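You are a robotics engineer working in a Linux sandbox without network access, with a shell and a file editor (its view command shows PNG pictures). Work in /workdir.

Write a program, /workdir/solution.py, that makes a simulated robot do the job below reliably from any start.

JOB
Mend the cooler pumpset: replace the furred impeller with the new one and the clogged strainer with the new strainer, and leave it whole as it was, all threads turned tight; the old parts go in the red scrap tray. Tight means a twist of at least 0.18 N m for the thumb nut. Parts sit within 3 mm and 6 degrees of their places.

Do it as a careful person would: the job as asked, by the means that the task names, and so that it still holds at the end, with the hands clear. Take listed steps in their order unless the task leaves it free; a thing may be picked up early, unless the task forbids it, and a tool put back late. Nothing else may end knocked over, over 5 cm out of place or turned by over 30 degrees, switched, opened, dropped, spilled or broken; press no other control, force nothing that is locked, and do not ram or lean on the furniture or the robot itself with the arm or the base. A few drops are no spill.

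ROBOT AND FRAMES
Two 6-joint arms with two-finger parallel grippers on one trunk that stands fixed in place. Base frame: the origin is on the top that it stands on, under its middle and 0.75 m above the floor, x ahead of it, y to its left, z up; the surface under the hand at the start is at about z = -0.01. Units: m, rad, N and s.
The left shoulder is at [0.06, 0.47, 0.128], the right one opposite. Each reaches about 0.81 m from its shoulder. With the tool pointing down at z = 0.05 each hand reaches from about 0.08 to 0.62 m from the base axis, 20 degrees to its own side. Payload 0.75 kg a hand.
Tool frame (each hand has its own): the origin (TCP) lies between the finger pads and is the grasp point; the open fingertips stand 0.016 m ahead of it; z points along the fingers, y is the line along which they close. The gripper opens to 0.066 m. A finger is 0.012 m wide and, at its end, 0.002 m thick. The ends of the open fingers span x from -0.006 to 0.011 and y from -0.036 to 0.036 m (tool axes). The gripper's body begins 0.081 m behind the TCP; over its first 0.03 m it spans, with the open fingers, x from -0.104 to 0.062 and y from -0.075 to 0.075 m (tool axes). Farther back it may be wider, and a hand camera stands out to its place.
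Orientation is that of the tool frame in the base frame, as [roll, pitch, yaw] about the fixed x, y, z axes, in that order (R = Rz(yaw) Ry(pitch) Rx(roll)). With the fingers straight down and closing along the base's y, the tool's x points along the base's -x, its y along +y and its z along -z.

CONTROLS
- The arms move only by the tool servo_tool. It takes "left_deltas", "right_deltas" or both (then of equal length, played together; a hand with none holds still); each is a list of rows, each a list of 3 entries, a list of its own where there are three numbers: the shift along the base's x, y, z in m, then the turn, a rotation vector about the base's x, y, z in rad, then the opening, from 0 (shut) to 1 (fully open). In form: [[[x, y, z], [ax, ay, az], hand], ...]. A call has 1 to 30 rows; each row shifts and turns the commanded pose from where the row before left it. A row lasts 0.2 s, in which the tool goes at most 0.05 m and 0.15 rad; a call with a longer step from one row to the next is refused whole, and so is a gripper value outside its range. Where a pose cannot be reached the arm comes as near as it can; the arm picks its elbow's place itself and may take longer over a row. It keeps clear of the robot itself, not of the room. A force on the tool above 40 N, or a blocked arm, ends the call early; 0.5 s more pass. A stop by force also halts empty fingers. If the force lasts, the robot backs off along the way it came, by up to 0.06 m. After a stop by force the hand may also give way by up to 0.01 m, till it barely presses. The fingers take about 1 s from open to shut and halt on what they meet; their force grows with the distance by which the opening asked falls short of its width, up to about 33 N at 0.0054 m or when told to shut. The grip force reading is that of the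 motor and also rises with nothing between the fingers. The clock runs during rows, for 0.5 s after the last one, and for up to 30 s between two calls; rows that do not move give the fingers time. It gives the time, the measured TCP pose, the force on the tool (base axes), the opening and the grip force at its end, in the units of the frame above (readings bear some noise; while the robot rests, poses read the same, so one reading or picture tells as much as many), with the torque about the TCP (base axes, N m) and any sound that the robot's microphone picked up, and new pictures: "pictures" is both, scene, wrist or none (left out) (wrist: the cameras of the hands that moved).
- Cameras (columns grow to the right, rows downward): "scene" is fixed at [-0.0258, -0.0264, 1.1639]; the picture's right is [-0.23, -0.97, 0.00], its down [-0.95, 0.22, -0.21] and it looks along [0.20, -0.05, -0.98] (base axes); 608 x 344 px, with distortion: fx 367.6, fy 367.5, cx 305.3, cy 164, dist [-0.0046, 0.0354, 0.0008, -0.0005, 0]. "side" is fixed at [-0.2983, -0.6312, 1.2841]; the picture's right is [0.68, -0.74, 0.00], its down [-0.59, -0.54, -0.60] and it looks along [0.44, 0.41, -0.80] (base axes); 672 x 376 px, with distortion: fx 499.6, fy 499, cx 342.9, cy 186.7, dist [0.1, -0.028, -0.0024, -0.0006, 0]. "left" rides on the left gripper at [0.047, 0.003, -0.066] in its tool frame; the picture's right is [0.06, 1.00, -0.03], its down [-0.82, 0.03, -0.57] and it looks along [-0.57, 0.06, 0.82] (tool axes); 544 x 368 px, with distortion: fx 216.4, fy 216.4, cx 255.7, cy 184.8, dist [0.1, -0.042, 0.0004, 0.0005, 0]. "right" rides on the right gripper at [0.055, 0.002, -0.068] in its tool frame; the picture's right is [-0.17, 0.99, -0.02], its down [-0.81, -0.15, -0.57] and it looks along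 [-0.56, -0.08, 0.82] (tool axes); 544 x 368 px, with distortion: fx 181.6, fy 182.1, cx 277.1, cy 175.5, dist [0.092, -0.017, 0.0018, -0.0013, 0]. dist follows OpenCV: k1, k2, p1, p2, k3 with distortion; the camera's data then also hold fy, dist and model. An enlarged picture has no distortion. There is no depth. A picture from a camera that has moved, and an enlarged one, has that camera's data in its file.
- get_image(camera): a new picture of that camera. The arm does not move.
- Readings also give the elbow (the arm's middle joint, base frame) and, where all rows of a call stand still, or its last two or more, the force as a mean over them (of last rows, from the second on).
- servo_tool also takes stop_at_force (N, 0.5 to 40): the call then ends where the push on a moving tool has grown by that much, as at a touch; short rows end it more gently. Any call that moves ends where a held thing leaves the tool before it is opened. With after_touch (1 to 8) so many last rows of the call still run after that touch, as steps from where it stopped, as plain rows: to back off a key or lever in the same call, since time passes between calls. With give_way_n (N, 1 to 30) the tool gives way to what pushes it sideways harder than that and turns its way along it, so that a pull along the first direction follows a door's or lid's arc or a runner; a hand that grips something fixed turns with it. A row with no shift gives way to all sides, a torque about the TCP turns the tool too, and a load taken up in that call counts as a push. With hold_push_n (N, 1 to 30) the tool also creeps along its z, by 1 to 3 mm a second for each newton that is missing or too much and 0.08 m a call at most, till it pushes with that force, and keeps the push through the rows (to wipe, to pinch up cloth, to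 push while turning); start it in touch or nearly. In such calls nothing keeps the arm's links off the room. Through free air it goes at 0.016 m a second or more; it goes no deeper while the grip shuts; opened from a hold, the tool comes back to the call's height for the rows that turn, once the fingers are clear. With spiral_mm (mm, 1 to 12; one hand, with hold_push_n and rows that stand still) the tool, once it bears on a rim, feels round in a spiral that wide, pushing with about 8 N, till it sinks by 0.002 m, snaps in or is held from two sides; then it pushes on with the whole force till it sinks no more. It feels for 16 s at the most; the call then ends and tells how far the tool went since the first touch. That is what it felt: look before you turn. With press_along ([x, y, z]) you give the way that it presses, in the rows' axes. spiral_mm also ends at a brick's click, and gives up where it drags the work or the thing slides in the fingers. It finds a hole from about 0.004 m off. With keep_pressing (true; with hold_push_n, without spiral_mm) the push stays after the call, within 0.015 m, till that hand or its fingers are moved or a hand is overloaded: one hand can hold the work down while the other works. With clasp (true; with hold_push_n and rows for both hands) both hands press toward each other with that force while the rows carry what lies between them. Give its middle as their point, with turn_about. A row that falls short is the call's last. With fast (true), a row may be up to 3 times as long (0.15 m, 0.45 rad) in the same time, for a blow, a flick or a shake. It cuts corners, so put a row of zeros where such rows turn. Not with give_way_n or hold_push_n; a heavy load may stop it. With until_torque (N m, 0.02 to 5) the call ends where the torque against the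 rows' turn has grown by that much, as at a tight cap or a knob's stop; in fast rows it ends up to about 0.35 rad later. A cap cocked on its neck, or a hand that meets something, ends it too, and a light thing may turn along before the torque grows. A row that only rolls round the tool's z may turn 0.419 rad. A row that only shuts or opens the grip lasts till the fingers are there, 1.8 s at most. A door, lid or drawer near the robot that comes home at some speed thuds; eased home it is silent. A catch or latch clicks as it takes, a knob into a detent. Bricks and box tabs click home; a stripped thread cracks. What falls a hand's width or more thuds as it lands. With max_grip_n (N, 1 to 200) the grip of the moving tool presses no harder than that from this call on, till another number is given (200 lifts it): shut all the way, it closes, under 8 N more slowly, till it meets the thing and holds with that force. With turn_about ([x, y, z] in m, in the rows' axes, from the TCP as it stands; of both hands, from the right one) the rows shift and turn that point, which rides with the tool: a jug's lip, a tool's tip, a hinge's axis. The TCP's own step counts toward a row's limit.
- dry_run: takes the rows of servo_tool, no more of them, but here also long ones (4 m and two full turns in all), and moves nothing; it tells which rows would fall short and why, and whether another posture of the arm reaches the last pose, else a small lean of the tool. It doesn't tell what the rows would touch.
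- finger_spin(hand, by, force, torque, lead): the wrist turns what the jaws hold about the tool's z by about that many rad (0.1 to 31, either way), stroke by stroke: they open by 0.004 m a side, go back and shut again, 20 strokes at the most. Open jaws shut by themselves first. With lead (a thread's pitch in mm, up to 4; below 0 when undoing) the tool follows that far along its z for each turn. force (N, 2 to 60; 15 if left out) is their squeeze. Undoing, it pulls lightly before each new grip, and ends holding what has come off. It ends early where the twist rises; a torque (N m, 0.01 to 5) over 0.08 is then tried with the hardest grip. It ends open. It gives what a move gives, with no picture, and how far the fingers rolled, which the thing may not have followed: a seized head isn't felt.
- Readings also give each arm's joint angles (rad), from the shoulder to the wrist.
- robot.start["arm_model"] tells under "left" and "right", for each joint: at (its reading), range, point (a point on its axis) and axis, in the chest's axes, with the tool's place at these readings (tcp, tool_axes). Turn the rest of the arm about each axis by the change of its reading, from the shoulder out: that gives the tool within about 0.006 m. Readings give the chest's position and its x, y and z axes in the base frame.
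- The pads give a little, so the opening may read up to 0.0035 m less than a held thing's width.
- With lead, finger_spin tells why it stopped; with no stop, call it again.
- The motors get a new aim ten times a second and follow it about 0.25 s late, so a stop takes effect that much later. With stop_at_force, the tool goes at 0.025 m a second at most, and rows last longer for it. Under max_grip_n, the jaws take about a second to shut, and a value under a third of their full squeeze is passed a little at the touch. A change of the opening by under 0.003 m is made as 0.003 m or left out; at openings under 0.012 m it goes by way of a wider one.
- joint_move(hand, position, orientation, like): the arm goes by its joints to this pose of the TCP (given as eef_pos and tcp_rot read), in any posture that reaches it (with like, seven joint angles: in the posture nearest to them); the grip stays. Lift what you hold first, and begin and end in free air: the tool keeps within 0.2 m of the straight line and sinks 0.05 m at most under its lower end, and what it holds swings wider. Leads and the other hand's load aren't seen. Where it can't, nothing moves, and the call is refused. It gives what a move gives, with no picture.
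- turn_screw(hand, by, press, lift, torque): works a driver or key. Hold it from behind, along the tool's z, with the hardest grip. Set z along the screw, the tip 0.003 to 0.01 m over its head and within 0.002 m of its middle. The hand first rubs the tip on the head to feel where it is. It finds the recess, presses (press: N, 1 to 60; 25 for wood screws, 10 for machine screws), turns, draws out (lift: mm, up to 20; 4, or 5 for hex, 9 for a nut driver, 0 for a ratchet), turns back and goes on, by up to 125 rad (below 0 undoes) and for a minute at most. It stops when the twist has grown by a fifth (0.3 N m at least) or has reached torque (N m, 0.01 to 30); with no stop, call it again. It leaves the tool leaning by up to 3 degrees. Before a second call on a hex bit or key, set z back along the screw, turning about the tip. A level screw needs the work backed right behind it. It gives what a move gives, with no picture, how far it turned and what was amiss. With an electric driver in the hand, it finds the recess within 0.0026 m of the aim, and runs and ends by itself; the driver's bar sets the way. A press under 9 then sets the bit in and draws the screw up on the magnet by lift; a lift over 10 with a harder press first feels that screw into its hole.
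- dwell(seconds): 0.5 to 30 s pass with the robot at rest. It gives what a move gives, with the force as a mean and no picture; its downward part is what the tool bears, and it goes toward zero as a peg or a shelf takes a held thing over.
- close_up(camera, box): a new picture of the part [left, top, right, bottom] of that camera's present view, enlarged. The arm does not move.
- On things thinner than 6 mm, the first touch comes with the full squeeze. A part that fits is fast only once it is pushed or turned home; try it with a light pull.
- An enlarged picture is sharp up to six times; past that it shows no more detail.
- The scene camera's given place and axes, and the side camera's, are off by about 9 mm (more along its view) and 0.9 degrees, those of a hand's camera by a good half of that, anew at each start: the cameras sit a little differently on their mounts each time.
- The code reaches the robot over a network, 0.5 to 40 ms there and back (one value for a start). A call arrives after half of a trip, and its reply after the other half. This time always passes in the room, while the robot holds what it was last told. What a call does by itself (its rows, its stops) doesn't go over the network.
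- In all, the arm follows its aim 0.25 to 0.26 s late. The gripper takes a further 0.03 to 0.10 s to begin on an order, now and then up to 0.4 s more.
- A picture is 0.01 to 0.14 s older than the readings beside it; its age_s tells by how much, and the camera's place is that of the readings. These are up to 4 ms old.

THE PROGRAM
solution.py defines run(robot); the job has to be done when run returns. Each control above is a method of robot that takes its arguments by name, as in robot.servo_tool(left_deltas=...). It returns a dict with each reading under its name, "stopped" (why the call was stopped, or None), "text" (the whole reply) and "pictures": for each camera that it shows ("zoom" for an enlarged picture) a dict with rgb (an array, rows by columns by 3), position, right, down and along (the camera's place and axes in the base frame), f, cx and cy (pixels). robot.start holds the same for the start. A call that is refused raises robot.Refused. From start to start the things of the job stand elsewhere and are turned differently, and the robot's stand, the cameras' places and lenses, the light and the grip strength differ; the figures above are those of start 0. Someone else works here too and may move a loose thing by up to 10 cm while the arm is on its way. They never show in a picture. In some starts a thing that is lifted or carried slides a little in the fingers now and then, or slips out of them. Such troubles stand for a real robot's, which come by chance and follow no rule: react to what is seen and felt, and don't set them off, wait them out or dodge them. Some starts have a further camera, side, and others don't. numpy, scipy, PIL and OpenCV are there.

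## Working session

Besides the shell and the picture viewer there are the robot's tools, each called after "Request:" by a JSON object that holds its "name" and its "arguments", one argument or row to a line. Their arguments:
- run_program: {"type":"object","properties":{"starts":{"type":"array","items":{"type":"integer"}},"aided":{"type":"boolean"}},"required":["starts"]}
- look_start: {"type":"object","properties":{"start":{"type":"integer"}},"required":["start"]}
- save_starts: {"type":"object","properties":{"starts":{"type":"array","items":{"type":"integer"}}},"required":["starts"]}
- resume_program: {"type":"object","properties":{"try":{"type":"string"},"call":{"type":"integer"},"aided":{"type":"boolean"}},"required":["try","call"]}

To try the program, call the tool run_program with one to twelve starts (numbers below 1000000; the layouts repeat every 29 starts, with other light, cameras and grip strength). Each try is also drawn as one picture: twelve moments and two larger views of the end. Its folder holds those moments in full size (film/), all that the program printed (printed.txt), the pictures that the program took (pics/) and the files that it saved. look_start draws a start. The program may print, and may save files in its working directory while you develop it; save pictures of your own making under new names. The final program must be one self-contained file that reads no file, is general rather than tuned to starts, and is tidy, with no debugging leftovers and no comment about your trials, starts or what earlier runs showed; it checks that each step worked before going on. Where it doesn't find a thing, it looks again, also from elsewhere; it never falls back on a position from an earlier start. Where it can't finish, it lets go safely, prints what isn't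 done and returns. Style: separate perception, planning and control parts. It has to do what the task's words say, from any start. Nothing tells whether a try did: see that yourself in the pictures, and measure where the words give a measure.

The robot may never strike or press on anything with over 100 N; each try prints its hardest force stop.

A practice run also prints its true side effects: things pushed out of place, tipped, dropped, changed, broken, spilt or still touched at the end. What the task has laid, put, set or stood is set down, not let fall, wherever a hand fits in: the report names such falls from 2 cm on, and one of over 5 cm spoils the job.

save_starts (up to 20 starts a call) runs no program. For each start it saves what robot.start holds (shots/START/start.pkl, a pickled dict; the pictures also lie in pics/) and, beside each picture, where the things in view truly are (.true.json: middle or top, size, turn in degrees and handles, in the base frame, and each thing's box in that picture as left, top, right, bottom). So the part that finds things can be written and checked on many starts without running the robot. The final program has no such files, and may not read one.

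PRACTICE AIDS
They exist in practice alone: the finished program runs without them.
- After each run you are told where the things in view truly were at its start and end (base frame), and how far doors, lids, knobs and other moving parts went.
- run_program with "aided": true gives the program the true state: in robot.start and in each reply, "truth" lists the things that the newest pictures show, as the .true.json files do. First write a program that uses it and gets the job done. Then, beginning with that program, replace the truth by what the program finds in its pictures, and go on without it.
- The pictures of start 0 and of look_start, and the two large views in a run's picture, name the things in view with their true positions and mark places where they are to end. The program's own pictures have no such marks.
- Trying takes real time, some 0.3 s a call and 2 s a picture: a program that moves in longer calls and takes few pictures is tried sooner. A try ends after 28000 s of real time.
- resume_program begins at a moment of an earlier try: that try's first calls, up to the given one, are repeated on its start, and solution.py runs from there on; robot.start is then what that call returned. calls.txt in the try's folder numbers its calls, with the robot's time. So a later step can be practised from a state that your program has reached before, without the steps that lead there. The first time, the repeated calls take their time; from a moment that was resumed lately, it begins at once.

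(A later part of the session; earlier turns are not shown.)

```bash
cd /workdir && cat src/c_parts.py src/d_view.py
```

```text
# Measures in mm of a pumpset whose studs stand 100 mm apart. The pump's frame lies on the
# shaft, level with the casing's rim, with y through the studs; a part's lies in its underside.
STUD_Y = 50.0
STUD_TOP = 19.8
SHAFT_TOP = 2.6
RIM_HEIGHT = 127.5
FOOT_HEIGHT = 12.2
STRAINER_BORE = 23.0
THREAD_PITCH = 0.95
THREAD_LENGTH = 6.0


def add_body(shape):
    shape.cylinder(31.6, -16.5, 0, edges="top wall", bore=25.8)
    shape.cylinder(31.6, -20.8, -16.5, edges="foot wall")
    shape.cylinder(3.95, -16.5, 1.1, edges="top")
    for y in (-STUD_Y, STUD_Y):
        shape.box(9.15, 14.6, -6.8, 0, y=np.sign(y) * 44.6)
        shape.cylinder(2.9, 0, 18.0, y, edges="foot wall")
        shape.cylinder(1.85, 18.0, STUD_TOP, y, edges="top")
    fine, shape.step = shape.step, 3.0
    shape.cylinder(13.8, -55, -20.8, edges="wall")
    shape.cylinder(32.0, -60, -55, edges="")
    shape.cylinder(35.0, -95.2, -60, edges="foot wall")
    shape.cylinder(45.2, -115.3, -95.2)
    shape.box(57.9, 81.9, -RIM_HEIGHT, -115.3)
    shape.step = fine


def add_plate(shape, low, high):
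    shape.cylinder(31.7, low, high)
    shape.box(7.65, STUD_Y, low, high)
    for y in (-STUD_Y, STUD_Y):
        shape.cylinder(10.1, low, high, y)
        shape.ring(3.4, high, y, side=1)


def add_cover(shape, y, z):
    add_plate(shape, z, z + 4.3)
    shape.cylinder(16.35, z + 4.3, z + 17.7, y, bore=12.25)


def add_strainer(shape, y, z):
    add_plate(shape, z, z + 3.6)
    shape.ring(STRAINER_BORE, z, y)
    shape.cylinder(26.0, z + 3.6, z + 32.9, y, edges="top wall")


def add_nut(shape, y, z):
    shape.cylinder(7.0, z, z + 33.0, y, edges="foot wall")
    shape.cylinder(12.2, z + 33.0, z + 46.3, y)
    shape.ring(3.8, z, y)


def add_impeller(shape, y, z):
    shape.cylinder(23.15, z, z + 2.5, y, edges="top foot")
    shape.ring(4.8, z, y)
    shape.cylinder(8.2, z + 2.5, z + 13.0, y, edges="")
    shape.cylinder(8.2, z + 13.0, z + 29.4, y, edges="top wall", bore=4.0)
    for vane in range(6):
        for side in (-1.0, 1.0):
            ends = [[side - 3.5, 9, 13.0], [side - 3.0, 22, 13.0]]
            shape.line(*apply(pose([0, y, z]) @ spin((60 * vane + 2) * DEG), ends))


class Kind(NamedTuple):
    build: Callable
    symmetry: int    # how often it repeats in a turn; 0 if it is round
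    radius: float    # of its body
    ears: bool
    height: float
    grip: float      # diameter of the cylinder that the fingers take
    shoulder: float  # height that the fingertips stay above
    seat: float      # height of its underside on the pump
    entry: float     # height at which it meets its studs or its shaft
    pushes: tuple    # in newtons, that are tried in turn to seat it
    tilts: tuple = (0,)   # in degrees, with which it may rest on the table
    topples: tuple = ()   # tilts with which a tipped one may be put down, each with the tilt that it then takes


NUT = Kind(add_nut, 0, 12.2, False, 46.3, 24.4, 25.5, 7.75, STUD_TOP, (), (0, 81, 180), ((81, 81), (135, 81)))
STRAINER = Kind(add_strainer, 2, 31.7, True, 32.9, 52.0, 10.0, 4.25, STUD_TOP, (15, 24), (0, 180))
COVER = Kind(add_cover, 2, 31.7, True, 17.7, 32.7, 3.8, 0.0, STUD_TOP, (15, 24))
IMPELLER = Kind(add_impeller, 6, 23.2, False, 29.4, 16.4, 12.5, -16.4, SHAFT_TOP, (31, 36, 38), (0, 126), ((54, 0),))

# Colours as weights for brightness, red less green and green less blue, against the table.
BLUE = (0.0, -1.0, -1.0)
ORANGE = (0.0, 1.0, 0.3)
YELLOWISH = (0.0, 0.3, 1.0)
WHITE = (1.0, 0.0, 0.0)


class Part:
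    """One part of the pumpset, and where it is."""

    def __init__(self, name, kind, colour, scale, y=0.0, mounted=True):
        self.name, self.kind, self.colour, self.y = name, kind, colour, y
        self.unit = scale * MM
        self.shape = Shape(scale)
        self.shape.step = 1.6 if kind.ears else 1.0
        kind.build(self.shape, 0.0, 0.0)
        self.extent = self.unit * (STUD_Y + 10.1 if kind.ears else kind.radius)
        self.bounds = corners(kind.radius * self.unit, self.extent, 0, kind.height * self.unit)
        self.mounted = mounted
        self.rise = 0.0          # above its seat, while it is on the pump
        self.askew = np.eye(4)   # against that place, if it has fallen onto the pump
        self.frame = None        # where it was last seen, while it is loose

    def seat(self, rise=0.0):
        """Its place in the pump's frame."""
        return pose(self.unit * np.array([0, self.y, self.kind.seat + rise]))

    def perch(self):
        """Where it now sits in the pump's frame."""
        return self.seat(self.rise) @ self.askew if self.is_askew() else self.seat(self.rise)

    def is_askew(self):
        point = np.array([0, STUD_Y * MM * self.kind.ears, 0.04])
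        return length(apply(self.askew, point) - point) > 0.003

    def middle(self, frame):
        return apply(frame, [0, 0, self.kind.height * self.unit / 2])

    def girth(self, grasp):
        """Its width between the fingers; an upturned strainer is taken by its wall."""
        upturned = self.kind is STRAINER and grasp[2, 2] > 0
        return self.unit * (STRAINER.radius - STRAINER_BORE if upturned else self.kind.grip)

    def outline(self, frame):
        return apply(frame, self.shape.samples[:, :3] * self.unit)

    def lowest(self, frame):
        return self.outline(frame)[:, 2].min()

    def posture(self, tilt):
        """Its frame when it rests, tilted by so many degrees, with its middle over the origin."""
        frame = pitch(tilt * DEG) @ up(-self.kind.height * self.unit / 2)
        return up(-self.lowest(frame)) @ frame

    def resting(self, frame):
        """The upright frame under its middle, and the tilt with which it rests."""
        tilt = min(self.kind.tilts, key=lambda tilt: abs(tilt * DEG - tilt_of(frame)))
        heading = np.arctan2(frame[1, 2], frame[0, 2]) if tilt % 180 else yaw_of(frame @ pitch(-tilt * DEG))
        return pose([*self.middle(frame)[:2], self.lowest(frame)]) @ spin(heading), tilt

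    def discs(self, frame):
        """Middles and radii of the discs that make up its footprint."""
        discs = [(0, 0, self.kind.radius), (0, self.kind.height, self.kind.grip / 2)]
        discs += [(y, 0, 10.1) for y in (-50, -38, 38, 50) if self.kind.ears]
        return [(apply(frame, [0, y * self.unit, z * self.unit]), radius * self.unit) for y, z, radius in discs]


def pump_shape(scale, parts):
    shape = Shape(scale)
    add_body(shape)
    for part in parts:
        part.kind.build(shape, part.y, part.kind.seat + part.rise)
    return shape


def casing_shade(scale):
    """The dark gap inside the casing's wall, in which an impeller's rim can't be made out."""
    shape = Shape(scale)
    shape.cylinder(31.6, -20, 0, edges="", bore=21.5)
    return shape


def pumpset(scale):
    parts = [Part("furred impeller", IMPELLER, YELLOWISH, scale),
             Part("cover", COVER, WHITE, scale),
             Part("clogged strainer", STRAINER, YELLOWISH, scale),
             Part("right nut", NUT, YELLOWISH, scale, y=-STUD_Y),
             Part("left nut", NUT, YELLOWISH, scale, y=STUD_Y),
             Part("new impeller", IMPELLER, ORANGE, scale, mounted=False),
             Part("new strainer", STRAINER, BLUE, scale, mounted=False)]
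    return {part.name: part for part in parts}


def finger_points(side, width, points):
    """Points given from a finger's inner face (mm), in the tool's frame (mm)."""
    return (np.array(points, float) + [0, width / MM / 2, 0]) * [1, side, 1]


def finger_shape(width):
    shape = Shape()
    shape.step = 0.7
    for side in (-1, 1):
        for ends in ([(8.6, 0, 16), (-1.3, -0.1, 15.9)], [(-1.3, -0.1, 15.9), (-18.1, 4.65, -30)],
                     [(8.6, 1.45, 16), (15.65, 17.5, -20)]):
            shape.line(*finger_points(side, width, ends))
    return shape


FINGER_OUTLINE = [(8.6, 0, 16), (8.6, 1.5, 16), (16.6, 19.8, -25), (19, 80, -24), (-25, 80, -48),
                  (-25, 6.5, -48), (-1.3, 0, 16)]


# ======================================================================================
# Perception: pictures and the fitting of shapes to their edges
# ======================================================================================

def camera_pose(picture):
    axes = np.array([picture["right"], picture["down"], picture["along"]], float).T
    return pose(picture["position"], Rotation.from_matrix(axes).as_matrix())


def lens_matrix(picture):
    return np.array([[picture["f"], 0, picture["cx"]],
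                     [0, picture.get("fy", picture["f"]), picture["cy"]], [0, 0, 1]])


def zoom_box(picture, camera, points, margin=0.0):
    """The part of a camera's view that shows these points."""
    local = apply(inverse(camera), points)
    local[:, 2] = np.maximum(local[:, 2], np.linalg.norm(local[:, :2], axis=1) / 1.4)
    pixels = cv2.projectPoints(local, np.zeros(3), np.zeros(3), lens_matrix(picture),
                               np.array(picture.get("dist", np.zeros(5)), float))[0][:, 0]
    size = np.array(picture["rgb"].shape[1::-1])
    extent = np.ptp(pixels, axis=0) + 2 * margin * picture["f"] / np.median(local[:, 2])
    half = size * np.clip((extent / size).max(), 1 / 6, 0.95) / 2
    middle = np.clip((pixels.min(0) + pixels.max(0)) / 2, half, size - half)
    return [int(round(value)) for value in (*(middle - half), *(middle + half))]


def sample(image, pixels):
    pixels = np.asarray(pixels, np.float32)
    count = pixels.size // 2
    rows = np.zeros((count // 256 + 1, 256, 2), np.float32)
    rows.reshape(-1, 2)[:count] = pixels.reshape(-1, 2).clip(-9, 9999)
    values = cv2.remap(image, rows, None, cv2.INTER_LINEAR, borderMode=cv2.BORDER_CONSTANT)
    return values.reshape((-1,) + image.shape[2:])[:count].reshape(pixels.shape[:-1] + image.shape[2:])


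class View:
    """An undistorted picture, its camera's pose and what is known to stand in the way."""

    def __init__(self, picture, camera=None):
        self.lens = lens_matrix(picture)
        self.rgb = np.ascontiguousarray(picture["rgb"], np.uint8)
        if picture.get("dist") is not None:
            self.rgb = cv2.undistort(self.rgb, self.lens, np.array(picture["dist"], float))
        self.camera = camera_pose(picture) if camera is None else camera
        self.size = np.array(self.rgb.shape[1::-1])
        self.free = np.zeros(self.rgb.shape[:2], np.uint8)
        self.free[3:-3, 3:-3] = 255
        self.obstacles = []
        tone = np.log(cv2.GaussianBlur(self.rgb.astype(np.float32), (0, 0), 0.9) + 60)
        red, green, blue = cv2.split(tone)
        tone = cv2.merge([(red + green + blue) / 3, 1.5 * (red - green), 0.75 * (red + green) - 1.5 * blue])
        dx, dy = cv2.Sobel(tone, -1, 1, 0, scale=1 / 8), cv2.Sobel(tone, -1, 0, 1, scale=1 / 8)
        self.tensor = cv2.merge([(dx * dx - dy * dy).sum(2), 2 * (dx * dy).sum(2), (dx * dx + dy * dy).sum(2)])
        self.grain = max(float(np.sqrt(np.percentile(self.tensor[::3, ::3, 2], 30))), 0.0015)

    def project(self, points):
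        local = apply(inverse(self.camera), points)
        return (local @ self.lens.T)[..., :2] / np.maximum(local[..., 2:], 1e-3)

    def rays(self, pixels):
        pixels = np.asarray(pixels, float)
        lifted = np.concatenate([pixels, np.ones_like(pixels[..., :1])], -1)
        return lifted @ np.linalg.inv(self.lens).T @ self.camera[:3, :3].T

    def on_level(self, pixels, z):
        rays = self.rays(pixels)
        return self.camera[:3, 3] + rays * (z - self.camera[2, 3]) / rays[..., 2:]

    def shows(self, points):
        seen = sample(self.free, self.project(points)) > 250
        for shape, frame in self.obstacles:
            local = inverse(frame)
            seen &= ~shape.blocks(apply(local, points), apply(local, self.camera[:3, 3]), grow=0.8)
        return seen

    def brightness(self, points):
        """The median brightness of those points that it shows; zero if there are none."""
        shown = points[self.shows(points)]
        return float(np.median(sample(self.rgb, self.project(shown)).mean(1))) if len(shown) else 0.0

    def outline(self, shape, frame):
        """Visible edge points in the shape's frame, with their pixels and normals."""
        points, tangents, seen = shape.edges(apply(inverse(frame), self.camera[:3, 3]))
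        seen &= self.shows(apply(frame, points))
        pixels = self.project(apply(frame, points[seen]))
        along = self.project(apply(frame, points[seen] + 1e-4 * tangents[seen])) - pixels
        along /= np.maximum(np.linalg.norm(along, axis=1, keepdims=True), 1e-9)
        return points[seen], pixels, along[:, ::-1] * [1, -1], seen

    def contrast(self, tensor, normal_x, normal_y):
        """How much the colour changes across an edge with this normal, less than along it."""
        aligned = tensor[..., 0] * (normal_x ** 2 - normal_y ** 2) + tensor[..., 1] * 2 * normal_x * normal_y
        return np.sqrt(np.maximum(2 * aligned - tensor[..., 2], 0))

    def belief(self, contrast):
        """Contrast as a trust, from 0 to 1, that it is an edge and not grain."""
        return contrast ** 2 / (contrast ** 2 + (2.5 * self.grain + 0.004) ** 2)

    def crossings(self, pixels, normals, reach):
        """Offsets and trust of the edges met along each normal within so many pixels."""
        steps = np.arange(-reach, reach + 0.1, 0.5)
        tensor = sample(self.tensor, pixels[:, None] + steps[:, None] * normals[:, None])
        profile = self.contrast(tensor, normals[:, :1], normals[:, 1:])
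        profile = cv2.GaussianBlur(profile, (5, 1), 1.0)
        before, here, after = profile[:, :-2], profile[:, 1:-1], profile[:, 2:]
        peak = (here > before) & (here >= after)
        fine = 0.25 * (after - before) / np.maximum(2 * here - before - after, 1e-9)
        return steps[1:-1] + np.where(peak, fine, 0), np.where(peak, self.belief(here), 0)


class Fit:
    """A fitted pose, the share of its edges that the picture bears out, and their number."""

    def __init__(self, frame, support=0.0, count=0):
        self.frame, self.support, self.count = frame, support, count

    def score(self):
        return self.support * self.count / (self.count + 20)


def pixel_slopes(view, frame, points, normals):
    """Motion of edge pixels along their normals for a shift and turn in the shape's axes."""
    relative = inverse(view.camera) @ frame
    local = apply(relative, points)
    scaled = normals * [view.lens[0, 0], view.lens[1, 1]] / local[:, 2:]
    by_shift = np.c_[scaled, -(scaled * local[:, :2]).sum(1) / local[:, 2]] @ relative[:3, :3]
    return np.c_[by_shift, np.cross(points, by_shift)]


def pull_of_edges(offsets, trust, moved, blur):
    """Where the nearby edges draw each sample, and how firmly."""
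    miss = offsets - moved[:, None]
    weights = trust * np.exp(-0.5 * (miss / blur) ** 2)
    total = weights.sum(1)
    return (weights * miss).sum(1) / (total + 1e-9), total / (total + 0.25)


def refine(view, shape, frame, blur=4.0, prior=None, spread=(0.02,) * 3 + (0.1,) * 3):
    """Draw a pose onto the edges; spread says how far it is likely to lie from the prior."""
    prior = frame if prior is None else prior
    stiffness = np.diag(1 / np.square(spread))
    while True:
        points, pixels, normals, _ = view.outline(shape, frame)
        if len(points) < 12:
            return Fit(frame)
        offsets, trust = view.crossings(pixels, normals, np.ceil(2.5 * blur + 2))
        for _ in range(6):
            moved = ((view.project(apply(frame, points)) - pixels) * normals).sum(1)
            miss, weight = pull_of_edges(offsets, trust, moved, blur)
            slopes = pixel_slopes(view, frame, points, normals)
            weighted = slopes.T * weight / (2 * blur) ** 2
            step = np.linalg.solve(weighted @ slopes + stiffness, weighted @ miss - stiffness @ offset(prior, frame))
            frame = frame @ nudged(np.eye(4), step)
        if blur <= 0.8:
            break
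        blur = max(0.8, blur * 0.6)
    moved = ((view.project(apply(frame, points)) - pixels) * normals).sum(1)
    support = (trust * np.exp(-0.5 * ((offsets - moved[:, None]) / 1.0) ** 2)).max(1)
    return Fit(frame, float(support.mean()), len(points))


def slide(view, shape, frame, reach, count=3):
    """The best places, with scores, for a shape that is slid by up to reach (m) across the view."""
    depth = apply(inverse(view.camera), frame[:3, 3])[2]
    _, pixels, normals, _ = view.outline(shape, frame)
    if len(pixels) < 12:
        return []
    if not hasattr(view, "layers"):
        view.layers = []
        for angle in np.arange(12) * np.pi / 12:
            layer = view.belief(view.contrast(view.tensor, np.cos(angle), np.sin(angle)))
            layer = cv2.GaussianBlur(cv2.dilate(layer.astype(np.float32), np.ones((3, 3))), (0, 0), 1.5)
            view.layers.append((layer - 0.5 * cv2.GaussianBlur(layer, (0, 0), 8))[::2, ::2])
    span = int(np.clip(reach * view.lens[0, 0] / depth / 2, 2, 150))
    layers = [np.pad(layer, span + 1) for layer in view.layers]
    votes = np.zeros((2 * span + 1,) * 2, np.float32)
    bins = np.round(np.arctan2(normals[:, 1], normals[:, 0]) * 12 / np.pi).astype(int) % 12
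    for (column, row), k in zip(np.round(pixels / 2).astype(int) + 1, bins):
        votes += layers[k][row:row + 2 * span + 1, column:column + 2 * span + 1]
    rows, columns = np.nonzero(votes == cv2.dilate(votes, np.ones((5, 5))))
    found = []
    for k in np.argsort(-votes[rows, columns])[:count]:
        pixel = view.project(frame[:3, 3]) + 2 * (np.array([columns[k], rows[k]]) - span)
        place = view.camera[:3, 3] + depth * view.rays(pixel)
        found.append((votes[rows[k], columns[k]] / (len(pixels) + 20), pose(place, frame[:3, :3])))
    return found


def search(view, shape, guesses, reach, spread, keep=8):
    """The best fit of a shape from several guessed poses, each slid across the view."""
    found = [hit for guess in guesses for hit in slide(view, shape, guess, reach)]
    found.sort(key=lambda hit: -hit[0])
    fits = [refine(view, shape, frame, 4.0, spread=spread) for _, frame in found[:keep]]
    return max(fits, key=Fit.score, default=Fit(guesses[0]))
```

```bash
cd /workdir && cat src/f_plan.py
```

```text
# ======================================================================================
# Planning: reach, clearance, grasps, places and routes
# ======================================================================================

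class Kinematics:
    """An arm's joints: swing, lean, elbow bend, forearm roll, wrist pitch and tool roll."""

    def __init__(self, start, side):
        model, joints = start["arm_model"][side], [0, 1, 3, 4, 5, 6]
        points = np.array(list(model["point"]) + [model["tcp"]]) + start["chest position"]
        self.shoulder = points[1]
        self.upper, self.fore, self.hand = (length(points[b] - points[a]) for a, b in ((1, 3), (3, 5), (5, 7)))
        self.span = 0.988 * (self.upper + self.fore)
        zero = np.array(model["at"])[joints] - self.solve(pose(points[7], np.transpose(model["tool_axes"])))
        self.limits = np.array(model["range"])[joints] - (zero * [0, 1, 1, 0, 1, 0])[:, None]

    def elbow(self, angles):
        return pose(self.shoulder) @ spin(angles[0]) @ pitch(angles[1]) @ up(self.upper) @ pitch(angles[2])

    def forward(self, angles):
        wrist = spin(angles[3]) @ pitch(angles[4]) @ spin(angles[5])
        return self.elbow(angles) @ up(self.fore) @ wrist @ up(self.hand)

    def wrist(self, tool):
        """From the shoulder to the wrist."""
        return tool[:3, 3] - self.hand * tool[:3, 2] - self.shoulder

    def solve(self, tool):
        x, y, z = self.wrist(tool)
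        cosine = (x * x + y * y + z * z - self.upper ** 2 - self.fore ** 2) / (2 * self.upper * self.fore)
        bend = np.arccos(np.clip(cosine, -1, 1))
        lean = np.arctan2(np.hypot(x, y), z) - np.arctan2(np.sin(bend), self.upper / self.fore + np.cos(bend))
        arm = [np.arctan2(y, x), lean, bend]
        turn = self.elbow(arm)[:3, :3].T @ tool[:3, :3]
        return np.r_[arm, np.arctan2(turn[1, 2], turn[0, 2]), tilt_of(turn), np.arctan2(turn[2, 1], -turn[2, 0])]

    def jacobian(self, angles, point=(0, 0, 0)):
        here = self.forward(angles) @ pose(point)
        return np.array([gap(here, self.forward(angles + step) @ pose(point)) for step in 1e-5 * np.eye(6)]).T / 1e-5

    def spare(self, tool):
        """How much farther (m) the arm could reach; below zero if a joint is near its end."""
        angles = self.solve(tool)
        room = np.minimum(angles - self.limits[:, 0], self.limits[:, 1] - angles)
        if room.min() < 0.11 or room[5] < 0.3 or angles[4] < 0.5:
            return -1.0
        return self.span - length(self.wrist(tool))

    def eased(self, tool):
        """The pose, leaning outward just as far as the arm needs to reach it."""
        outward = tool[:3, 3] - self.shoulder
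        step = np.array([0, 0, 0, outward[1], -outward[0], 0]) * 0.005 / length(outward[:2])
        for _ in range(200):
            if length(self.wrist(tool)) < self.span and self.solve(tool)[4] < self.limits[4, 1] - 0.1:
                break
            tool = nudged(tool, step)
        return tool

    def between(self, start, end, shares):
        """Poses along a straight line, turning the way round that the wrist allows."""
        (lean_a, yaw_a), (lean_b, yaw_b) = lean_and_yaw(start), lean_and_yaw(end)
        change = self.solve(end) - self.solve(start)
        turn = change[0] - change[5] + wrap(yaw_b - yaw_a - change[0] + change[5])
        return [self.eased(pose(start[:3, 3] + share * (end[:3, 3] - start[:3, 3]),
                                rot(lean_a + share * (lean_b - lean_a))) @ spin(yaw_a + share * turn) @ DOWN)
                for share in shares]


def lean_and_yaw(tool):
    axis = np.array([tool[1, 2], -tool[0, 2], 0])
    lean = axis * np.arctan2(length(axis), -tool[2, 2]) / max(length(axis), 1e-9)
    return lean, yaw_of(pose(axes=rot(-lean)) @ tool @ DOWN)


@lru_cache
def hand_points(width):
    """Points (m) on the fingers, opened so wide, and on the gripper's body and camera."""
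    rims = [(-2, 9, 3, 16), (-8, 12, 10, 0), (-16, 17, 22, -25), (-25, 20, 37, -50)]
    fingers = [(x, side * (width / MM / 2 + thickness), z)
               for back, front, thickness, z in rims for x in (back, front) for side in (-1, 0, 1)]
    body = [(x, y, z) for x in (-104, -76, -48, -20, 8, 35, 62) for y in range(-75, 76, 25) for z in (-81, -125)]
    camera = [(x, y, z) for x, z in ((45, -52), (80, -72), (95, -100)) for y in (-25, 25)]
    return np.array(fingers) * MM, np.array(body + camera) * MM


class Obstacles:
    """Distances from a hand to whatever stands on the table, from a map of its heights."""

    LEVEL = 0.006

    def __init__(self, heights):
        flat = np.array([np.minimum(depth_in(heights <= z), 0.06) for z in np.arange(0, 0.38, self.LEVEL)])
        self.field = flat.copy()
        for rise in range(1, 10):
            self.field[rise:] = np.minimum(self.field[rise:], np.hypot(flat[:-rise], (rise - 0.5) * self.LEVEL))

    def distance(self, points):
        levels = np.clip(np.round((points[:, 2] - TABLE) / self.LEVEL).astype(int), 0, len(self.field) - 1)
        return float(self.field[(levels,) + cell_of(points)].min())

    def clearance(self, model, tool, opening=0.066, load=None):
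        """The room round an arm and, if their opening is given, its fingers, which need less."""
        wrist, elbow = model.shoulder + model.wrist(tool), model.elbow(model.solve(tool))[:3, 3]
        links = np.vstack([np.linspace(elbow, wrist, 9), np.linspace(wrist, apply(tool, [0, 0, -0.125]), 4)])
        fingers, body = (apply(tool, points) for points in hand_points(opening))
        room = [self.distance(body), body[:, 2].min() - TABLE, 2 * (self.distance(links) - 0.035)]
        if opening:
            room.append(2.5 * self.distance(fingers))
        if load is not None:
            room.append(1.5 * self.distance(apply(tool, load)))
        return min(room)


def grasp_of(part, yaw, slant=0.0):
    """The tool's pose in a part's frame, with the pads on its gripping cylinder."""
    pad = np.array([0.0 if part.kind is NUT and not slant else 0.0025, 0, 0.008])
    height = part.kind.shoulder * part.unit + 0.012 + 0.004 * min(np.cos(slant), 0)
    return spin(yaw) @ up(height) @ pitch(slant) @ DOWN @ pose(-pad)


@lru_cache
def grasps_of(part):
    """All grasps of a part, the plainest first."""
    slants = np.r_[0, np.outer([6, 12, 24, 36, 45, 63, 81, 90, 99, 117], [-1, 1]).ravel(), 180]
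    grasps = [grasp_of(part, yaw * DEG, slant * DEG) for slant in slants for yaw in range(0, 360, 15)
              if abs(slant) < 50 or not part.kind.ears]
    if part.kind is STRAINER:
        wall = pose([0, (STRAINER.radius + STRAINER_BORE) * part.unit / 2, 0])
        grasps += [spin(yaw * DEG) @ wall @ pitch(slant * DEG) @ spin(turn) @ pose([-0.0025, 0, -0.004])
                   for slant in slants[:9] for yaw in (60, 90, 120, 240, 270, 300) for turn in (0, np.pi)]
    return grasps


class Place(NamedTuple):
    frame: np.ndarray
    where: str          # "pump", "table" or "tray"
    cost: float = 0.0


class Carry(NamedTuple):
    cost: float = np.inf
    hand: object = None
    grasp: np.ndarray = None
    target: Place = None
    pushed: bool = False   # by shut fingers, instead of lifted


def pose_cost(hand, part, place, grasp, obstacles, pushed=False):
    """How awkward it is to hold a part at a place; infinite if it can't be done."""
    tool = place.frame @ grasp
    slant = tilt_of(tool @ DOWN) / DEG
    if slant > 52 or abs(tool[2, 1]) > 0.14:
        return np.inf
    spare = min(hand.model.spare(hand.expect(tool)), hand.model.spare(hand.expect(up(0.025) @ tool)))
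    if spare < 0:
        return np.inf
    opening = 0.002 if pushed else part.girth(grasp) + 0.018
    room = obstacles.clearance(hand.model, tool, opening if place.where == "table" else 0)
    if room < 0.004:
        return np.inf
    faults = [(slant / 10) ** 2 if place.where == "pump" else slant / 21,
              max(0.04 - room, 0) / 0.009, max(0.02 - spare, 0) / 0.012]
    mishaps = sum(length(gap(tool, other) / tolerance(30, 30, 20, 40)) < 1 for other in hand.mishaps)
    return place.cost + np.square(faults).sum() + 5 * mishaps ** 2


def plan_delivery(hand, part, grasp, targets, obstacles, cost=0.0, best=Carry()):
    """The best target for a part that is held in this way, unless a better plan is known."""
    for target in targets:
        total = cost + 0.1 * abs(yaw_of(target.frame @ grasp @ DOWN))
        if target.where == "pump":
            askew = (target.frame @ grasp)[:3, 1] @ targets[0].frame[:3, 0]
            total += askew ** 2 * (4 if part.kind.ears else 1)
        if total + target.cost < best.cost:
            total += pose_cost(hand, part, target, grasp, obstacles)
            best = Carry(total, hand, grasp, target) if total < best.cost else best
    return best


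def plan_carry(hands, part, source, targets, obstacles):
    """The best hand, grasp and target for taking a part from one place to another."""
    best = Carry()
    for grasp, hand in product(grasps_of(part), hands):
        cost = pose_cost(hand, part, source, grasp, obstacles)
        if cost < best.cost:
            best = plan_delivery(hand, part, grasp, targets, obstacles, cost, best)
    return best


def plan_push(hands, part, pump, obstacles):
    """A short push toward the open table, for a part that can't be grasped where it lies."""
    ground, outline = part.resting(part.frame)[0], part.outline(part.frame)
    source, options = Place(part.frame, "table"), [Carry()]
    for heading in range(0, 360, 30):
        way = (ground @ spin(heading * DEG))[:3, 0]
        if not all(obstacles.distance(outline + step * way + [0, 0, 0.004]) for step in (0.01, 0.02, 0.03, 0.04)):
            continue
        tip = ground[:3, 3] + way * (((outline - ground[:3, 3]) @ way).min() - 0.008) + [0, 0, 0.008]
        distance = length((ground[:3, 3] + 0.04 * way - pump[:3, 3])[:2])
        target = Place(pose(0.045 * way) @ part.frame, "table", abs(distance - 0.2) / 0.002)
        for hand, yaw, slant in product(hands, range(0, 360, 20), range(-45, 46, 15)):
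            tool = pose(tip) @ spin(yaw * DEG) @ pitch(slant * DEG) @ DOWN @ pose([-0.0035, 0, -0.016])
            grasp = inverse(part.frame) @ tool
            cost = sum(pose_cost(hand, part, place, grasp, obstacles, pushed=True) for place in (source, target))
            options.append(Carry(cost, hand, grasp, target, pushed=True))
    return min(options, key=lambda option: option.cost)


def turned(places, count=8):
    """The places, each in several turns."""
    return [place._replace(frame=place.frame @ spin(2 * np.pi * k / count)) for place in places for k in range(count)]


def plan_relay(hands, part, source, targets, stops, obstacles, toll):
    """The next carry toward the targets: straight there or, at a toll, to a stop where a better grasp is had."""
    def onward(stop, tilt_on_arrival=0, tilt=0):
        resting = Place(stop.frame @ part.posture(tilt), "table", stop.cost + toll)
        cost = plan_carry(hands, part, resting, targets, obstacles).cost
        return Place(stop.frame @ part.posture(tilt_on_arrival), "table", cost)

    if all(pose_cost(hand, part, source, grasp, obstacles) == np.inf for hand in hands for grasp in grasps_of(part)):
        return Carry()
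    carry, tilt = plan_carry(hands, part, source, targets, obstacles), part.resting(source.frame)[1]
    if carry.cost > toll:
        targets = targets + turned([onward(stop) for stop in stops])
        carry = plan_carry(hands, part, source, targets, obstacles)
    if tilt and carry.cost > 2 * toll:
        topples = [topple for topple in part.kind.topples if topple[0] <= tilt]
        targets = targets + turned([onward(stop, *topple) for stop in turned(stops) for topple in topples], 12)
        carry = plan_carry(hands, part, source, targets, obstacles)
    return carry


def parking_places(free, part, near, hands, count=6):
    """Places on the bare table, close to a point and away from the trunk, that all these hands reach."""
    room = depth_in(free & (GRID[..., 0] > -0.04)) - max(part.extent, 0.03)
    cost = np.where(room > 0.012, (np.maximum(0.05 - room, 0) / 0.015) ** 2, np.inf) + distance_from(near) / 0.1
    cost += (np.maximum(0.18 - distance_from([0, 0]), 0) / 0.015) ** 2
    for hand in hands:
        radius = distance_from(hand.model.shoulder - hand.shift)
        cost += (np.maximum(np.abs(radius - 0.39) - 0.11, 0) / 0.03) ** 2
    places = []
    while len(places) < count and np.isfinite(cost.min()):
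        cell = np.unravel_index(cost.argmin(), cost.shape)
        places.append(Place(pose([*GRID[cell], TABLE]), "table", cost[cell]))
        cost[distance_from(GRID[cell]) < 0.05] = np.inf
    return places


def tray_room(tray, part, frame, others):
    """The least gap from a part to the tray's walls and to other discs, all in the tray's frame."""
    gaps = []
    for middle, radius in part.discs(frame):
        gaps.append((tray.size / 2 - 0.008 - np.abs(middle[:2])).min() - radius)
        gaps += [length((middle - other)[:2]) - radius - size for other, size in others]
    return min(gaps)


def tray_places(tray, part, others):
    """Places in the tray; a part with ears lies aslant and leaves a corner free."""
    frames = []
    for x, y in ((1, 1), (1, -1), (-1, 1), (-1, -1)):
        if part.kind.ears:
            middle = pose([*(tray.size * [-0.08 * x, -0.07 * y]), 0.004])
            frames += [middle @ spin((x * y * 52 + turn) * DEG) for turn in (0, 180)]
        else:
            middles = [pose([*((tray.size / 2 - 0.008 - part.extent - margin * MM) * [x, y]), 0.004])
                       for margin in range(6, 30, 2)]
            middle = max(middles, key=lambda frame: tray_room(tray, part, frame, others))
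            frames += [middle @ spin(turn * DEG) for turn in range(0, 360, 45)]
    return [Place(tray.frame @ frame, "tray", max(0.015 - tray_room(tray, part, frame, others), 0) / 0.002)
            for frame in frames]


def viewpoint(model, place):
    """A pose at a place, or as near as the arm gets upright, with the camera looking outward."""
    outward = (place - model.shoulder) * [1, 1, 0]
    short = max(length(outward) - 0.51, 0.02)
    return pose(place - short * outward / length(outward)) @ spin(np.arctan2(outward[1], outward[0])) @ DOWN


def lookouts(hand, obstacles):
    """Poses from which a hand's camera overlooks the table."""
    shoulder = hand.model.shoulder
    for radius, swing in ((0.40, 40), (0.32, 75), (0.46, 62), (0.46, 20), (0.28, 10)):
        place = apply(pose(shoulder) @ spin(-np.sign(shoulder[1]) * swing * DEG), [radius, 0, 0.27 - shoulder[2]])
        for roll in (-2.3, -0.8, 0.8, 2.3):
            tool = pose(place) @ DOWN
            tool = tool @ spin(roll - hand.model.solve(tool)[5])
            if obstacles.clearance(hand.model, tool) > 0.04:
                yield tool


def plan_route(model, start, end, obstacles, load):
    """Poses to pass between two others: up, across as low as is safe, if need be by a detour, and down."""
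    options, (low, high) = [], sorted([start[2, 3], end[2, 3]])
    for height in np.r_[np.arange(high, max(high, 0.30) + 0.01, 0.02), np.arange(high - 0.03, low, -0.03)]:
        first, last = (up(height - frame[2, 3]) @ frame for frame in (start, end))
        stations = [pose(first[:3, 3], last[:3, :3]), pose(last[:3, 3], first[:3, :3])]
        stations += [pose(aside) @ middle for middle in model.between(first, last, [0.3, 0.7])
                     for aside in ([0, np.copysign(0.08, model.shoulder[1]), 0], [0.06, 0, 0])]
        routes = [[first, last]] + [[first, station, last] for station in stations
                                    if not high <= height <= 0.24 and abs(model.solve(station)[5]) < 2.8]
        for route in routes:
            room = np.array([obstacles.clearance(model, tool, load=load) for a, b in zip(route, route[1:])
                             for tool in model.between(a, b, np.linspace(0.02, 0.98, 16))])
            if room.min() > 0.035:
                return route + [end]
            options.append((np.sum(np.maximum(0.04 - room, 0) ** 4) * (1 + 3 * height), room.min(), route + [end]))
    _, room, route = min(options, key=lambda option: option[0])
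    if room <= 0:
        raise Trouble("there is no clear way for the arm")
    return route
```

```bash
cd /workdir && cat src/g_arm.py; cat dev/chaos.py; cat dev/off.py; cat res.sh
```

```text
# ======================================================================================
# Control: one arm with its hand and camera
# ======================================================================================

class Arm:
    """Moves a soft arm, whose joints stand still until their command has taken up a slack."""

    JITTER = np.array([0.0006, 0.002, 0.0012, 0.001, 0.0012, 0.002])
    IDLE_TORQUE = np.array([0, 0.6, 0.4, 0, 0, 0])
    GIVE = np.array([0.005, 0.0076, 0.004, 0.022, 0.011, 0.07])   # rad per N m

    def __init__(self, robot, side):
        self.robot, self.side = robot, side
        self.model = Kinematics(robot.start, side)
        self.opening = 1.0
        self.held = self.lost = None
        self._read(robot.start)
        self.command = self.model.solve(up(0.005) @ pose(self.tool[:3, 3], self.tool[:3, :3].round()))
        self.wound = np.zeros(6)   # how much of its slack each joint has taken up
        self.doubt = 0.0           # in the commanded turn, which a stop resets

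    def _read(self, reply):
        turn = Rotation.from_euler("xyz", reply[self.side + "_tcp_rot"]).as_matrix()
        self.tool = pose(reply[self.side + "_eef_pos"], turn)
        self.angles = self.model.solve(self.tool)
        reach = length(self.model.wrist(self.tool)[:2])
        self.slack = np.array([0.0025, 0.005 + 0.033 * reach, 0.0065, 0.002, 0.003, 0.0045])
        self.width = reply[self.side + "_gripper_width"]
        self.force = np.array(reply[self.side + "_force"])
        wrench = np.r_[self.force, reply[self.side + "_moment"]]
        self.effort = self.IDLE_TORQUE - wrench @ self.model.jacobian(self.angles, (0, 0, -self.model.hand))

    def _sag(self, angles):
        """What the command has to add to the angles to bear the arm's weight."""
        reach = length(self.model.wrist(self.model.forward(angles))[:2])
        return np.array([0, 0.004 - 0.058 * reach, -0.006, 0, 0, 0])

    def _reckon(self, shift_share, turn_share):
        """Draw the reckoned command toward the one that the readings point to."""
        reckoned = self.model.forward(self.command)
        way = gap(reckoned, self.model.forward(self.angles + self.wound + self._sag(self.angles)))
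        self.command = self.model.solve(nudged(reckoned, way * np.repeat([shift_share, turn_share], 3)))

    def _rows(self, commands, turn_pace):
        rows = []
        for before, after in zip(commands, commands[1:]):
            way = gap(self.model.forward(before), self.model.forward(after))
            turn = max(length(way[3:]), abs(after[5] - before[5]))
            count = 1 + int(max(length(way[:3]) / 0.046, turn / turn_pace))
            poses = [self.model.forward(angles) for angles in np.linspace(before, after, count + 1)]
            rows += [gap(a, b) for a, b in zip(poses, poses[1:])]
        return rows

    def send(self, aims, rest=1, free=True, turn_pace=0.14, **options):
        """Lead the joints through these aims (angles plus slack); says whether the arm was stopped."""
        drift = self.command - self.angles - self.wound - self._sag(self.angles)
        commands = [self.command] + [aim + self._sag(aim) + drift * np.exp(-4 * length((aim - self.angles)[:3]) ** 2)
                                     for aim in aims]
        last_aim = aims[-1] if aims else self.angles + self.wound
        rows = [[row[:3].tolist(), row[3:].tolist(), self.opening]
                for row in self._rows(commands, turn_pace) + [np.zeros(6)] * rest]
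        stopped = False
        while rows and not stopped:
            reply = self.robot.servo_tool(**{self.side + "_deltas": rows[:30]}, **options)
            stopped, rows = bool(reply["stopped"]) or "out of reach" in reply["text"], rows[30:]
            self._read(reply)
        self.command, self.wound, felt = commands[-1], last_aim - self.angles, self.effort * self.GIVE
        if stopped:
            self.wound, self.doubt = felt, 1.0
            self._reckon(1.0, 1.0)
        elif free and (np.abs(felt / self.slack)[1:3] > 2.4).any():
            stopped = True
        elif free:
            self.wound, self.doubt = np.clip(felt, -self.slack, self.slack), self.doubt / (1 + self.doubt)
            self._reckon(max(self.doubt, 0.08), self.doubt)
        if self.held and self.width < 0.004:
            self.lost, self.held = self.held, None
            raise Trouble(f"the {self.lost.name} slipped from the fingers")
        return stopped

    def roll(self, angle, pace=0.4, **options):
        """Turn the wrist alone to this angle."""
        aim = np.r_[self.angles[:5] + self.wound[:5] * bool(self.held), angle]
        first = np.r_[aim[:5], self.angles[5] + self.wound[5]]
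        return self.send([aim] if self.held else [first, aim], free=not self.held, turn_pace=pace, **options)

    def glide(self, *targets, pace=0.03):
        """Go straight from pose to pose, at so many metres a row."""
        angles, wound, start, aims = self.angles, self.wound, self.tool, []
        for target in targets:
            way, roll = gap(start, target), abs(self.model.solve(target)[5] - angles[5])
            count = 1 + int(max(length(way[:3]) / pace, length(way[3:]) / 0.11, roll / 0.125))
            for start in self.model.between(start, target, np.arange(1, count + 1) / count):
                following = self.model.solve(start)
                angles, wound = following, np.clip(wound + 4 * (following - angles), -self.slack, self.slack)
                aims.append(angles + wound)
        if self.send(aims) and length(self.error(targets[-1])[:3]) > 0.006:
            raise Trouble(f"the {self.side} arm was stopped on its way")

    def error(self, target, point=(0, 0, 0)):
        return gap(self.tool @ pose(point), target @ pose(point))

    def inch(self, target, limits, point):
        """One small step toward a pose, by those joints that gain more than their jitter costs."""
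        error = self.error(target, point) / limits
        slopes = self.model.jacobian(self.angles, point) / limits[:, None]
        best, best_cost = None, np.inf
        for choice in range(1, 64):
            used = (choice >> np.arange(6)) & 1 == 1
            step = np.zeros(6)
            normal = slopes[:, used].T @ slopes[:, used] + np.eye(used.sum()) / 0.1 ** 2
            step[used] = np.linalg.solve(normal, slopes[:, used].T @ error)
            wound = np.where(used, np.sign(step) * self.slack, self.wound)
            jitter = used * (self.JITTER + 0.08 * np.abs(wound - self.wound))
            cost = ((slopes @ step - error) ** 2).sum() + ((slopes * jitter) ** 2).sum()
            if cost < best_cost:
                best, best_cost = step * min(1, 0.04 / max(np.abs(step).max(), 1e-9)) + wound, cost
        if self.send([self.angles + best]):
            raise Trouble(f"the {self.side} hand met something")

    def settle(self, target, limits, point=(0, 0, 0), tries=6):
        """Bring the read pose within limits of the target, at a point that rides on the tool."""
        target = self.model.eased(target)
        way = gap(self.tool, target)
        if length(way[:3]) > 0.008 or length(way[3:]) > 0.04:
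            self.glide(target, pace=0.015)
        for _ in range(tries):
            if np.abs(self.error(target, point) / limits).max() < 1:
                break
            self.inch(target, limits, point)

    def feed(self, goal, lag, point=(0, 0, 0), step=0.002, steer=False, push=30.0):
        """Step up or down to a pose till the tool is there, trails by lag or pushes too hard.

        Returns the way that is left."""
        error = self.error(goal, point)
        sign = np.sign(error[2])
        left = ahead = abs(error[2])
        trim, most, free_force = np.zeros(6), tolerance(4, 0, 1.5, 1.5), None
        while left > step / 3 and left - ahead < lag:
            ahead -= step
            target = nudged(up(-sign * ahead) @ goal @ pose(point), trim) @ pose(np.negative(point))
            angles = self.model.solve(self.model.eased(target))
            rates = np.linalg.lstsq(self.model.jacobian(angles), sign * np.eye(6)[2], rcond=1e-3)[0]
            stopped = self.send([angles + np.clip(0.02 * rates, -self.slack, self.slack)], free=False)
            error = self.error(goal, point)
            left = sign * error[2]
            trim = np.clip(trim + 0.5 * steer * error, -most, most)
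            free_force = self.force[2] if free_force is None or left - ahead < 0.0008 else free_force
            if stopped or (left - ahead > 0.0018 and sign * (free_force - self.force[2]) > push):
                break
        return left

    def heave(self, way, most=35.0):
        """Go up or down against a tight fit, easing off any sideways force. Returns the way that is left."""
        start, sign, done, push = self.tool, np.sign(way), 0.0, 0.0
        for _ in range(24):
            share = np.clip((most + 3 - push) / 24, 0.25, 1)
            slopes = self.model.jacobian(self.angles, (0, 0, -self.model.hand))[:3]
            wound = np.clip(self.wound, -self.slack, self.slack)
            wound[1:3] = (self.wound + self.GIVE * (np.r_[0.7 * self.force[:2], 2 * share * sign] @ slopes))[1:3]
            target = self.model.eased(up(sign * (done + 0.002 * share)) @ start)
            stopped = self.send([self.model.solve(target) + wound], rest=2, free=False)
            done, push = sign * (self.tool[2, 3] - start[2, 3]), -sign * self.force[2]
            if stopped or done > abs(way) - 0.0007 or push > most:
                break
        return abs(way) - done

    def shove(self, force):
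        """Push sideways, by the arm's swing, with up to this force; says whether the tool came free."""
        start, place = self.angles + 0.5 * self.wound, self.tool[:3, 3]
        torque = force * length((place - self.model.shoulder)[:2])
        for swing in np.arange(1, 14) * 0.012 * np.sign(force):
            stopped = self.send([start + swing * np.array([1, 0, 0, 0, 0, 0.5])], rest=2, free=False)
            if length((self.tool[:3, 3] - place)[:2]) > 0.012:
                self.relax()
                return True
            if stopped or self.effort[0] / torque > 1:
                break
        self.send([start], rest=2, free=False)
        return False

    def relax(self):
        """Take the strain off the joints where they stand."""
        self.send([self.angles], free=False)

    def grip(self, width, force=200):
        self.opening = float(np.clip(width / 0.066, 0, 1))
        self.held = self.held if width == 0 else None
        self.send([], rest=3, free=False, max_grip_n=force)


class Hand(Arm):
    """An arm with its camera. What it sees lies a little shifted and tilted against the table's map."""

    def __init__(self, robot, side):
        super().__init__(robot, side)
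        self.picture = robot.start["pictures"][side]
        self.mount = inverse(self.tool) @ camera_pose(self.picture)
        self.rest = pose([0.29, 0.52 * np.sign(self.model.shoulder[1]), 0.28]) @ DOWN
        self.shift, self.droop = np.zeros(3), np.eye(3)
        self.pump = None   # the pump's frame as this hand sees it
        self.hold = None   # the held part's frame in the tool's
        self.mishaps = []  # poses at which taking or putting down has failed

    def _swing(self, place):
        return rot([0, 0, np.arctan2(*(place - self.model.shoulder)[1::-1])])

    def register(self, seen, mapped):
        """Learn shift and tilt from one frame that is known both ways."""
        swing = self._swing(seen[:3, 3])
        self.shift, self.droop = seen[:3, 3] - mapped[:3, 3], swing.T @ seen[:3, :3] @ mapped[:3, :3].T @ swing

    def _tilt(self, place):
        return self._swing(place) @ self.droop @ self._swing(place).T

    def expect(self, frame):
        """A frame of the map as this hand will see it from close by."""
        return pose(frame[:3, 3] + self.shift, self._tilt(frame[:3, 3]) @ frame[:3, :3])

    def mapped(self, frame):
        """A frame that this hand sees now, in the map."""
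        place = self.tool[:3, 3]
        return pose(place - self.shift, self._tilt(place).T) @ pose(-place) @ frame

    def _masked(self, view):
        for side in (-1, 1):
            outline = view.project(apply(self.tool, finger_points(side, self.width, FINGER_OUTLINE) * MM))
            cv2.fillPoly(view.free, [outline.round().astype(np.int32)], 0)
            cv2.polylines(view.free, [outline.round().astype(np.int32)], True, 0, 9)
        return view

    def _close_up(self, points, margin):
        camera = self.tool @ self.mount
        reply = self.robot.close_up(camera=self.side, box=zoom_box(self.picture, camera, points, margin))
        return View(reply["pictures"]["zoom"], camera)

    def view(self, points, margin=0.006):
        return self._masked(self._close_up(points, margin))

    def map_view(self, points, margin=0.0):
        """A view in the map's frame."""
        to_map = self.mapped(np.eye(4))
        view = self.view(apply(inverse(to_map), points), margin)
        view.camera = to_map @ view.camera
        if self.held:
            view.obstacles = [(self.held.shape, to_map @ self.tool @ self.hold)]
        return view

    def overview(self):
        return [self.map_view([self.mapped(self.tool)[:3, 3]], 1.0)]

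    def calibrate(self):
        """Find where the camera sits from the outline of the fingers; says whether that worked."""
        shape = finger_shape(self.width)
        view = self._close_up(apply(self.tool, shape.samples[:, :3] * MM), 0.004)
        guesses = [pose(view.camera[:3, 2] * depth * MM) @ self.tool for depth in range(-12, 13, 3)]
        fit = search(view, shape, guesses, 0.016, (0.005,) * 6, keep=14)
        if fit.support > 0.65:
            self.mount = inverse(fit.frame) @ view.camera
        return fit.support > 0.65


MAXT=40
SLIPPED=set();Z0=[0,None]
_co=Worker.close_on
def co(s,part,*a,**k):
    _co(s,part,*a,**k);Z0[:]=s.hand.tool[2,3],(part.name,part.mounted)
Worker.close_on=co
_send=Arm.send
def send(s,*a,**k):
    r=_send(s,*a,**k)
    if s.held and s.tool[2,3]>Z0[0]+(0.02 if Z0[1][1] else 0.012) and Z0[1] not in SLIPPED:
        SLIPPED.add(Z0[1]);p=s.held;dz=s.tool[2,3]-Z0[0];s.grip(s.width+.008);s.lost=p
        raise Trouble(f'practice slip of the {p.name} at {dz*1e3:.0f}')
    return r
Arm.send=send
import builtins
def print(*a,**k):
    if 'practice slip' not in a[0]: builtins.print(*a,**k)
import os,json,sys
os.chdir('/tmp/w');exec(open('/workdir/solution.py').read())
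class Fake:
    Refused=KeyError;start={}
def load(run,k):
    REC[0]=Recorder(Fake());job,n=Loader(open(f'/workdir/runs/{run}/ck{k}.pkl','rb')).load();REC[0].calls=n;return job,n
Loader.find_class=lambda s,m,n: globals()[n] if not m.startswith(('numpy','builtins','scipy','copyreg','collections')) and n in globals() else (KeyError if n=='Refused' else pickle.Unpickler.find_class(s,m,n))
def pic(run,n):
    b=f'/workdir/runs/{run}/pics/{n:03d}_zoom';d=json.load(open(b+'.json'));d['rgb']=cv2.imread(b+'.png')[...,::-1];return d
class Replay:
    """Feeds a recorded run back, call by call."""
    class Refused(Exception): pass
    def __init__(s,run,start=None,n=0):
        s.run=run;s.tr={c:(nm,a,r) for c,nm,a,r in pickle.load(open(f'/workdir/runs/{run}/trace.pkl','rb'))};s.n=n
        s.z=[c for c,(nm,a,r) in s.tr.items() if nm=='close_up']
        s.files=sorted([int(f.split('_')[0]) for f in os.listdir(f'/workdir/runs/{run}/pics') if f.endswith('zoom.png')])
        s.start=pickle.load(open(f'/workdir/shots/{start}/start.pkl','rb')) if start is not None else {}
    def pic(s,c): return pic(s.run,s.files[s.z.index(c)])
    def __getattr__(s,name):
        def call(**k):
            if s.tr[s.n+1][0]==name: s.n+=1
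            elif name!='close_up':
                while s.tr[s.n+1][0]!=name: s.n+=1
                s.n+=1
            r=dict(s.tr[s.n][2])
            if name=='close_up': r['pictures']={'zoom':s.pic(s.n)}
            return r
        return call
#!/bin/bash
# res.sh RUN STEP : build for resuming
cd /workdir; ./build.sh debug trace; sed -i "s/^RESUME=None/RESUME=('$1',$2)/" solution.py; grep "===== $2 " runs/$1/log.txt
```

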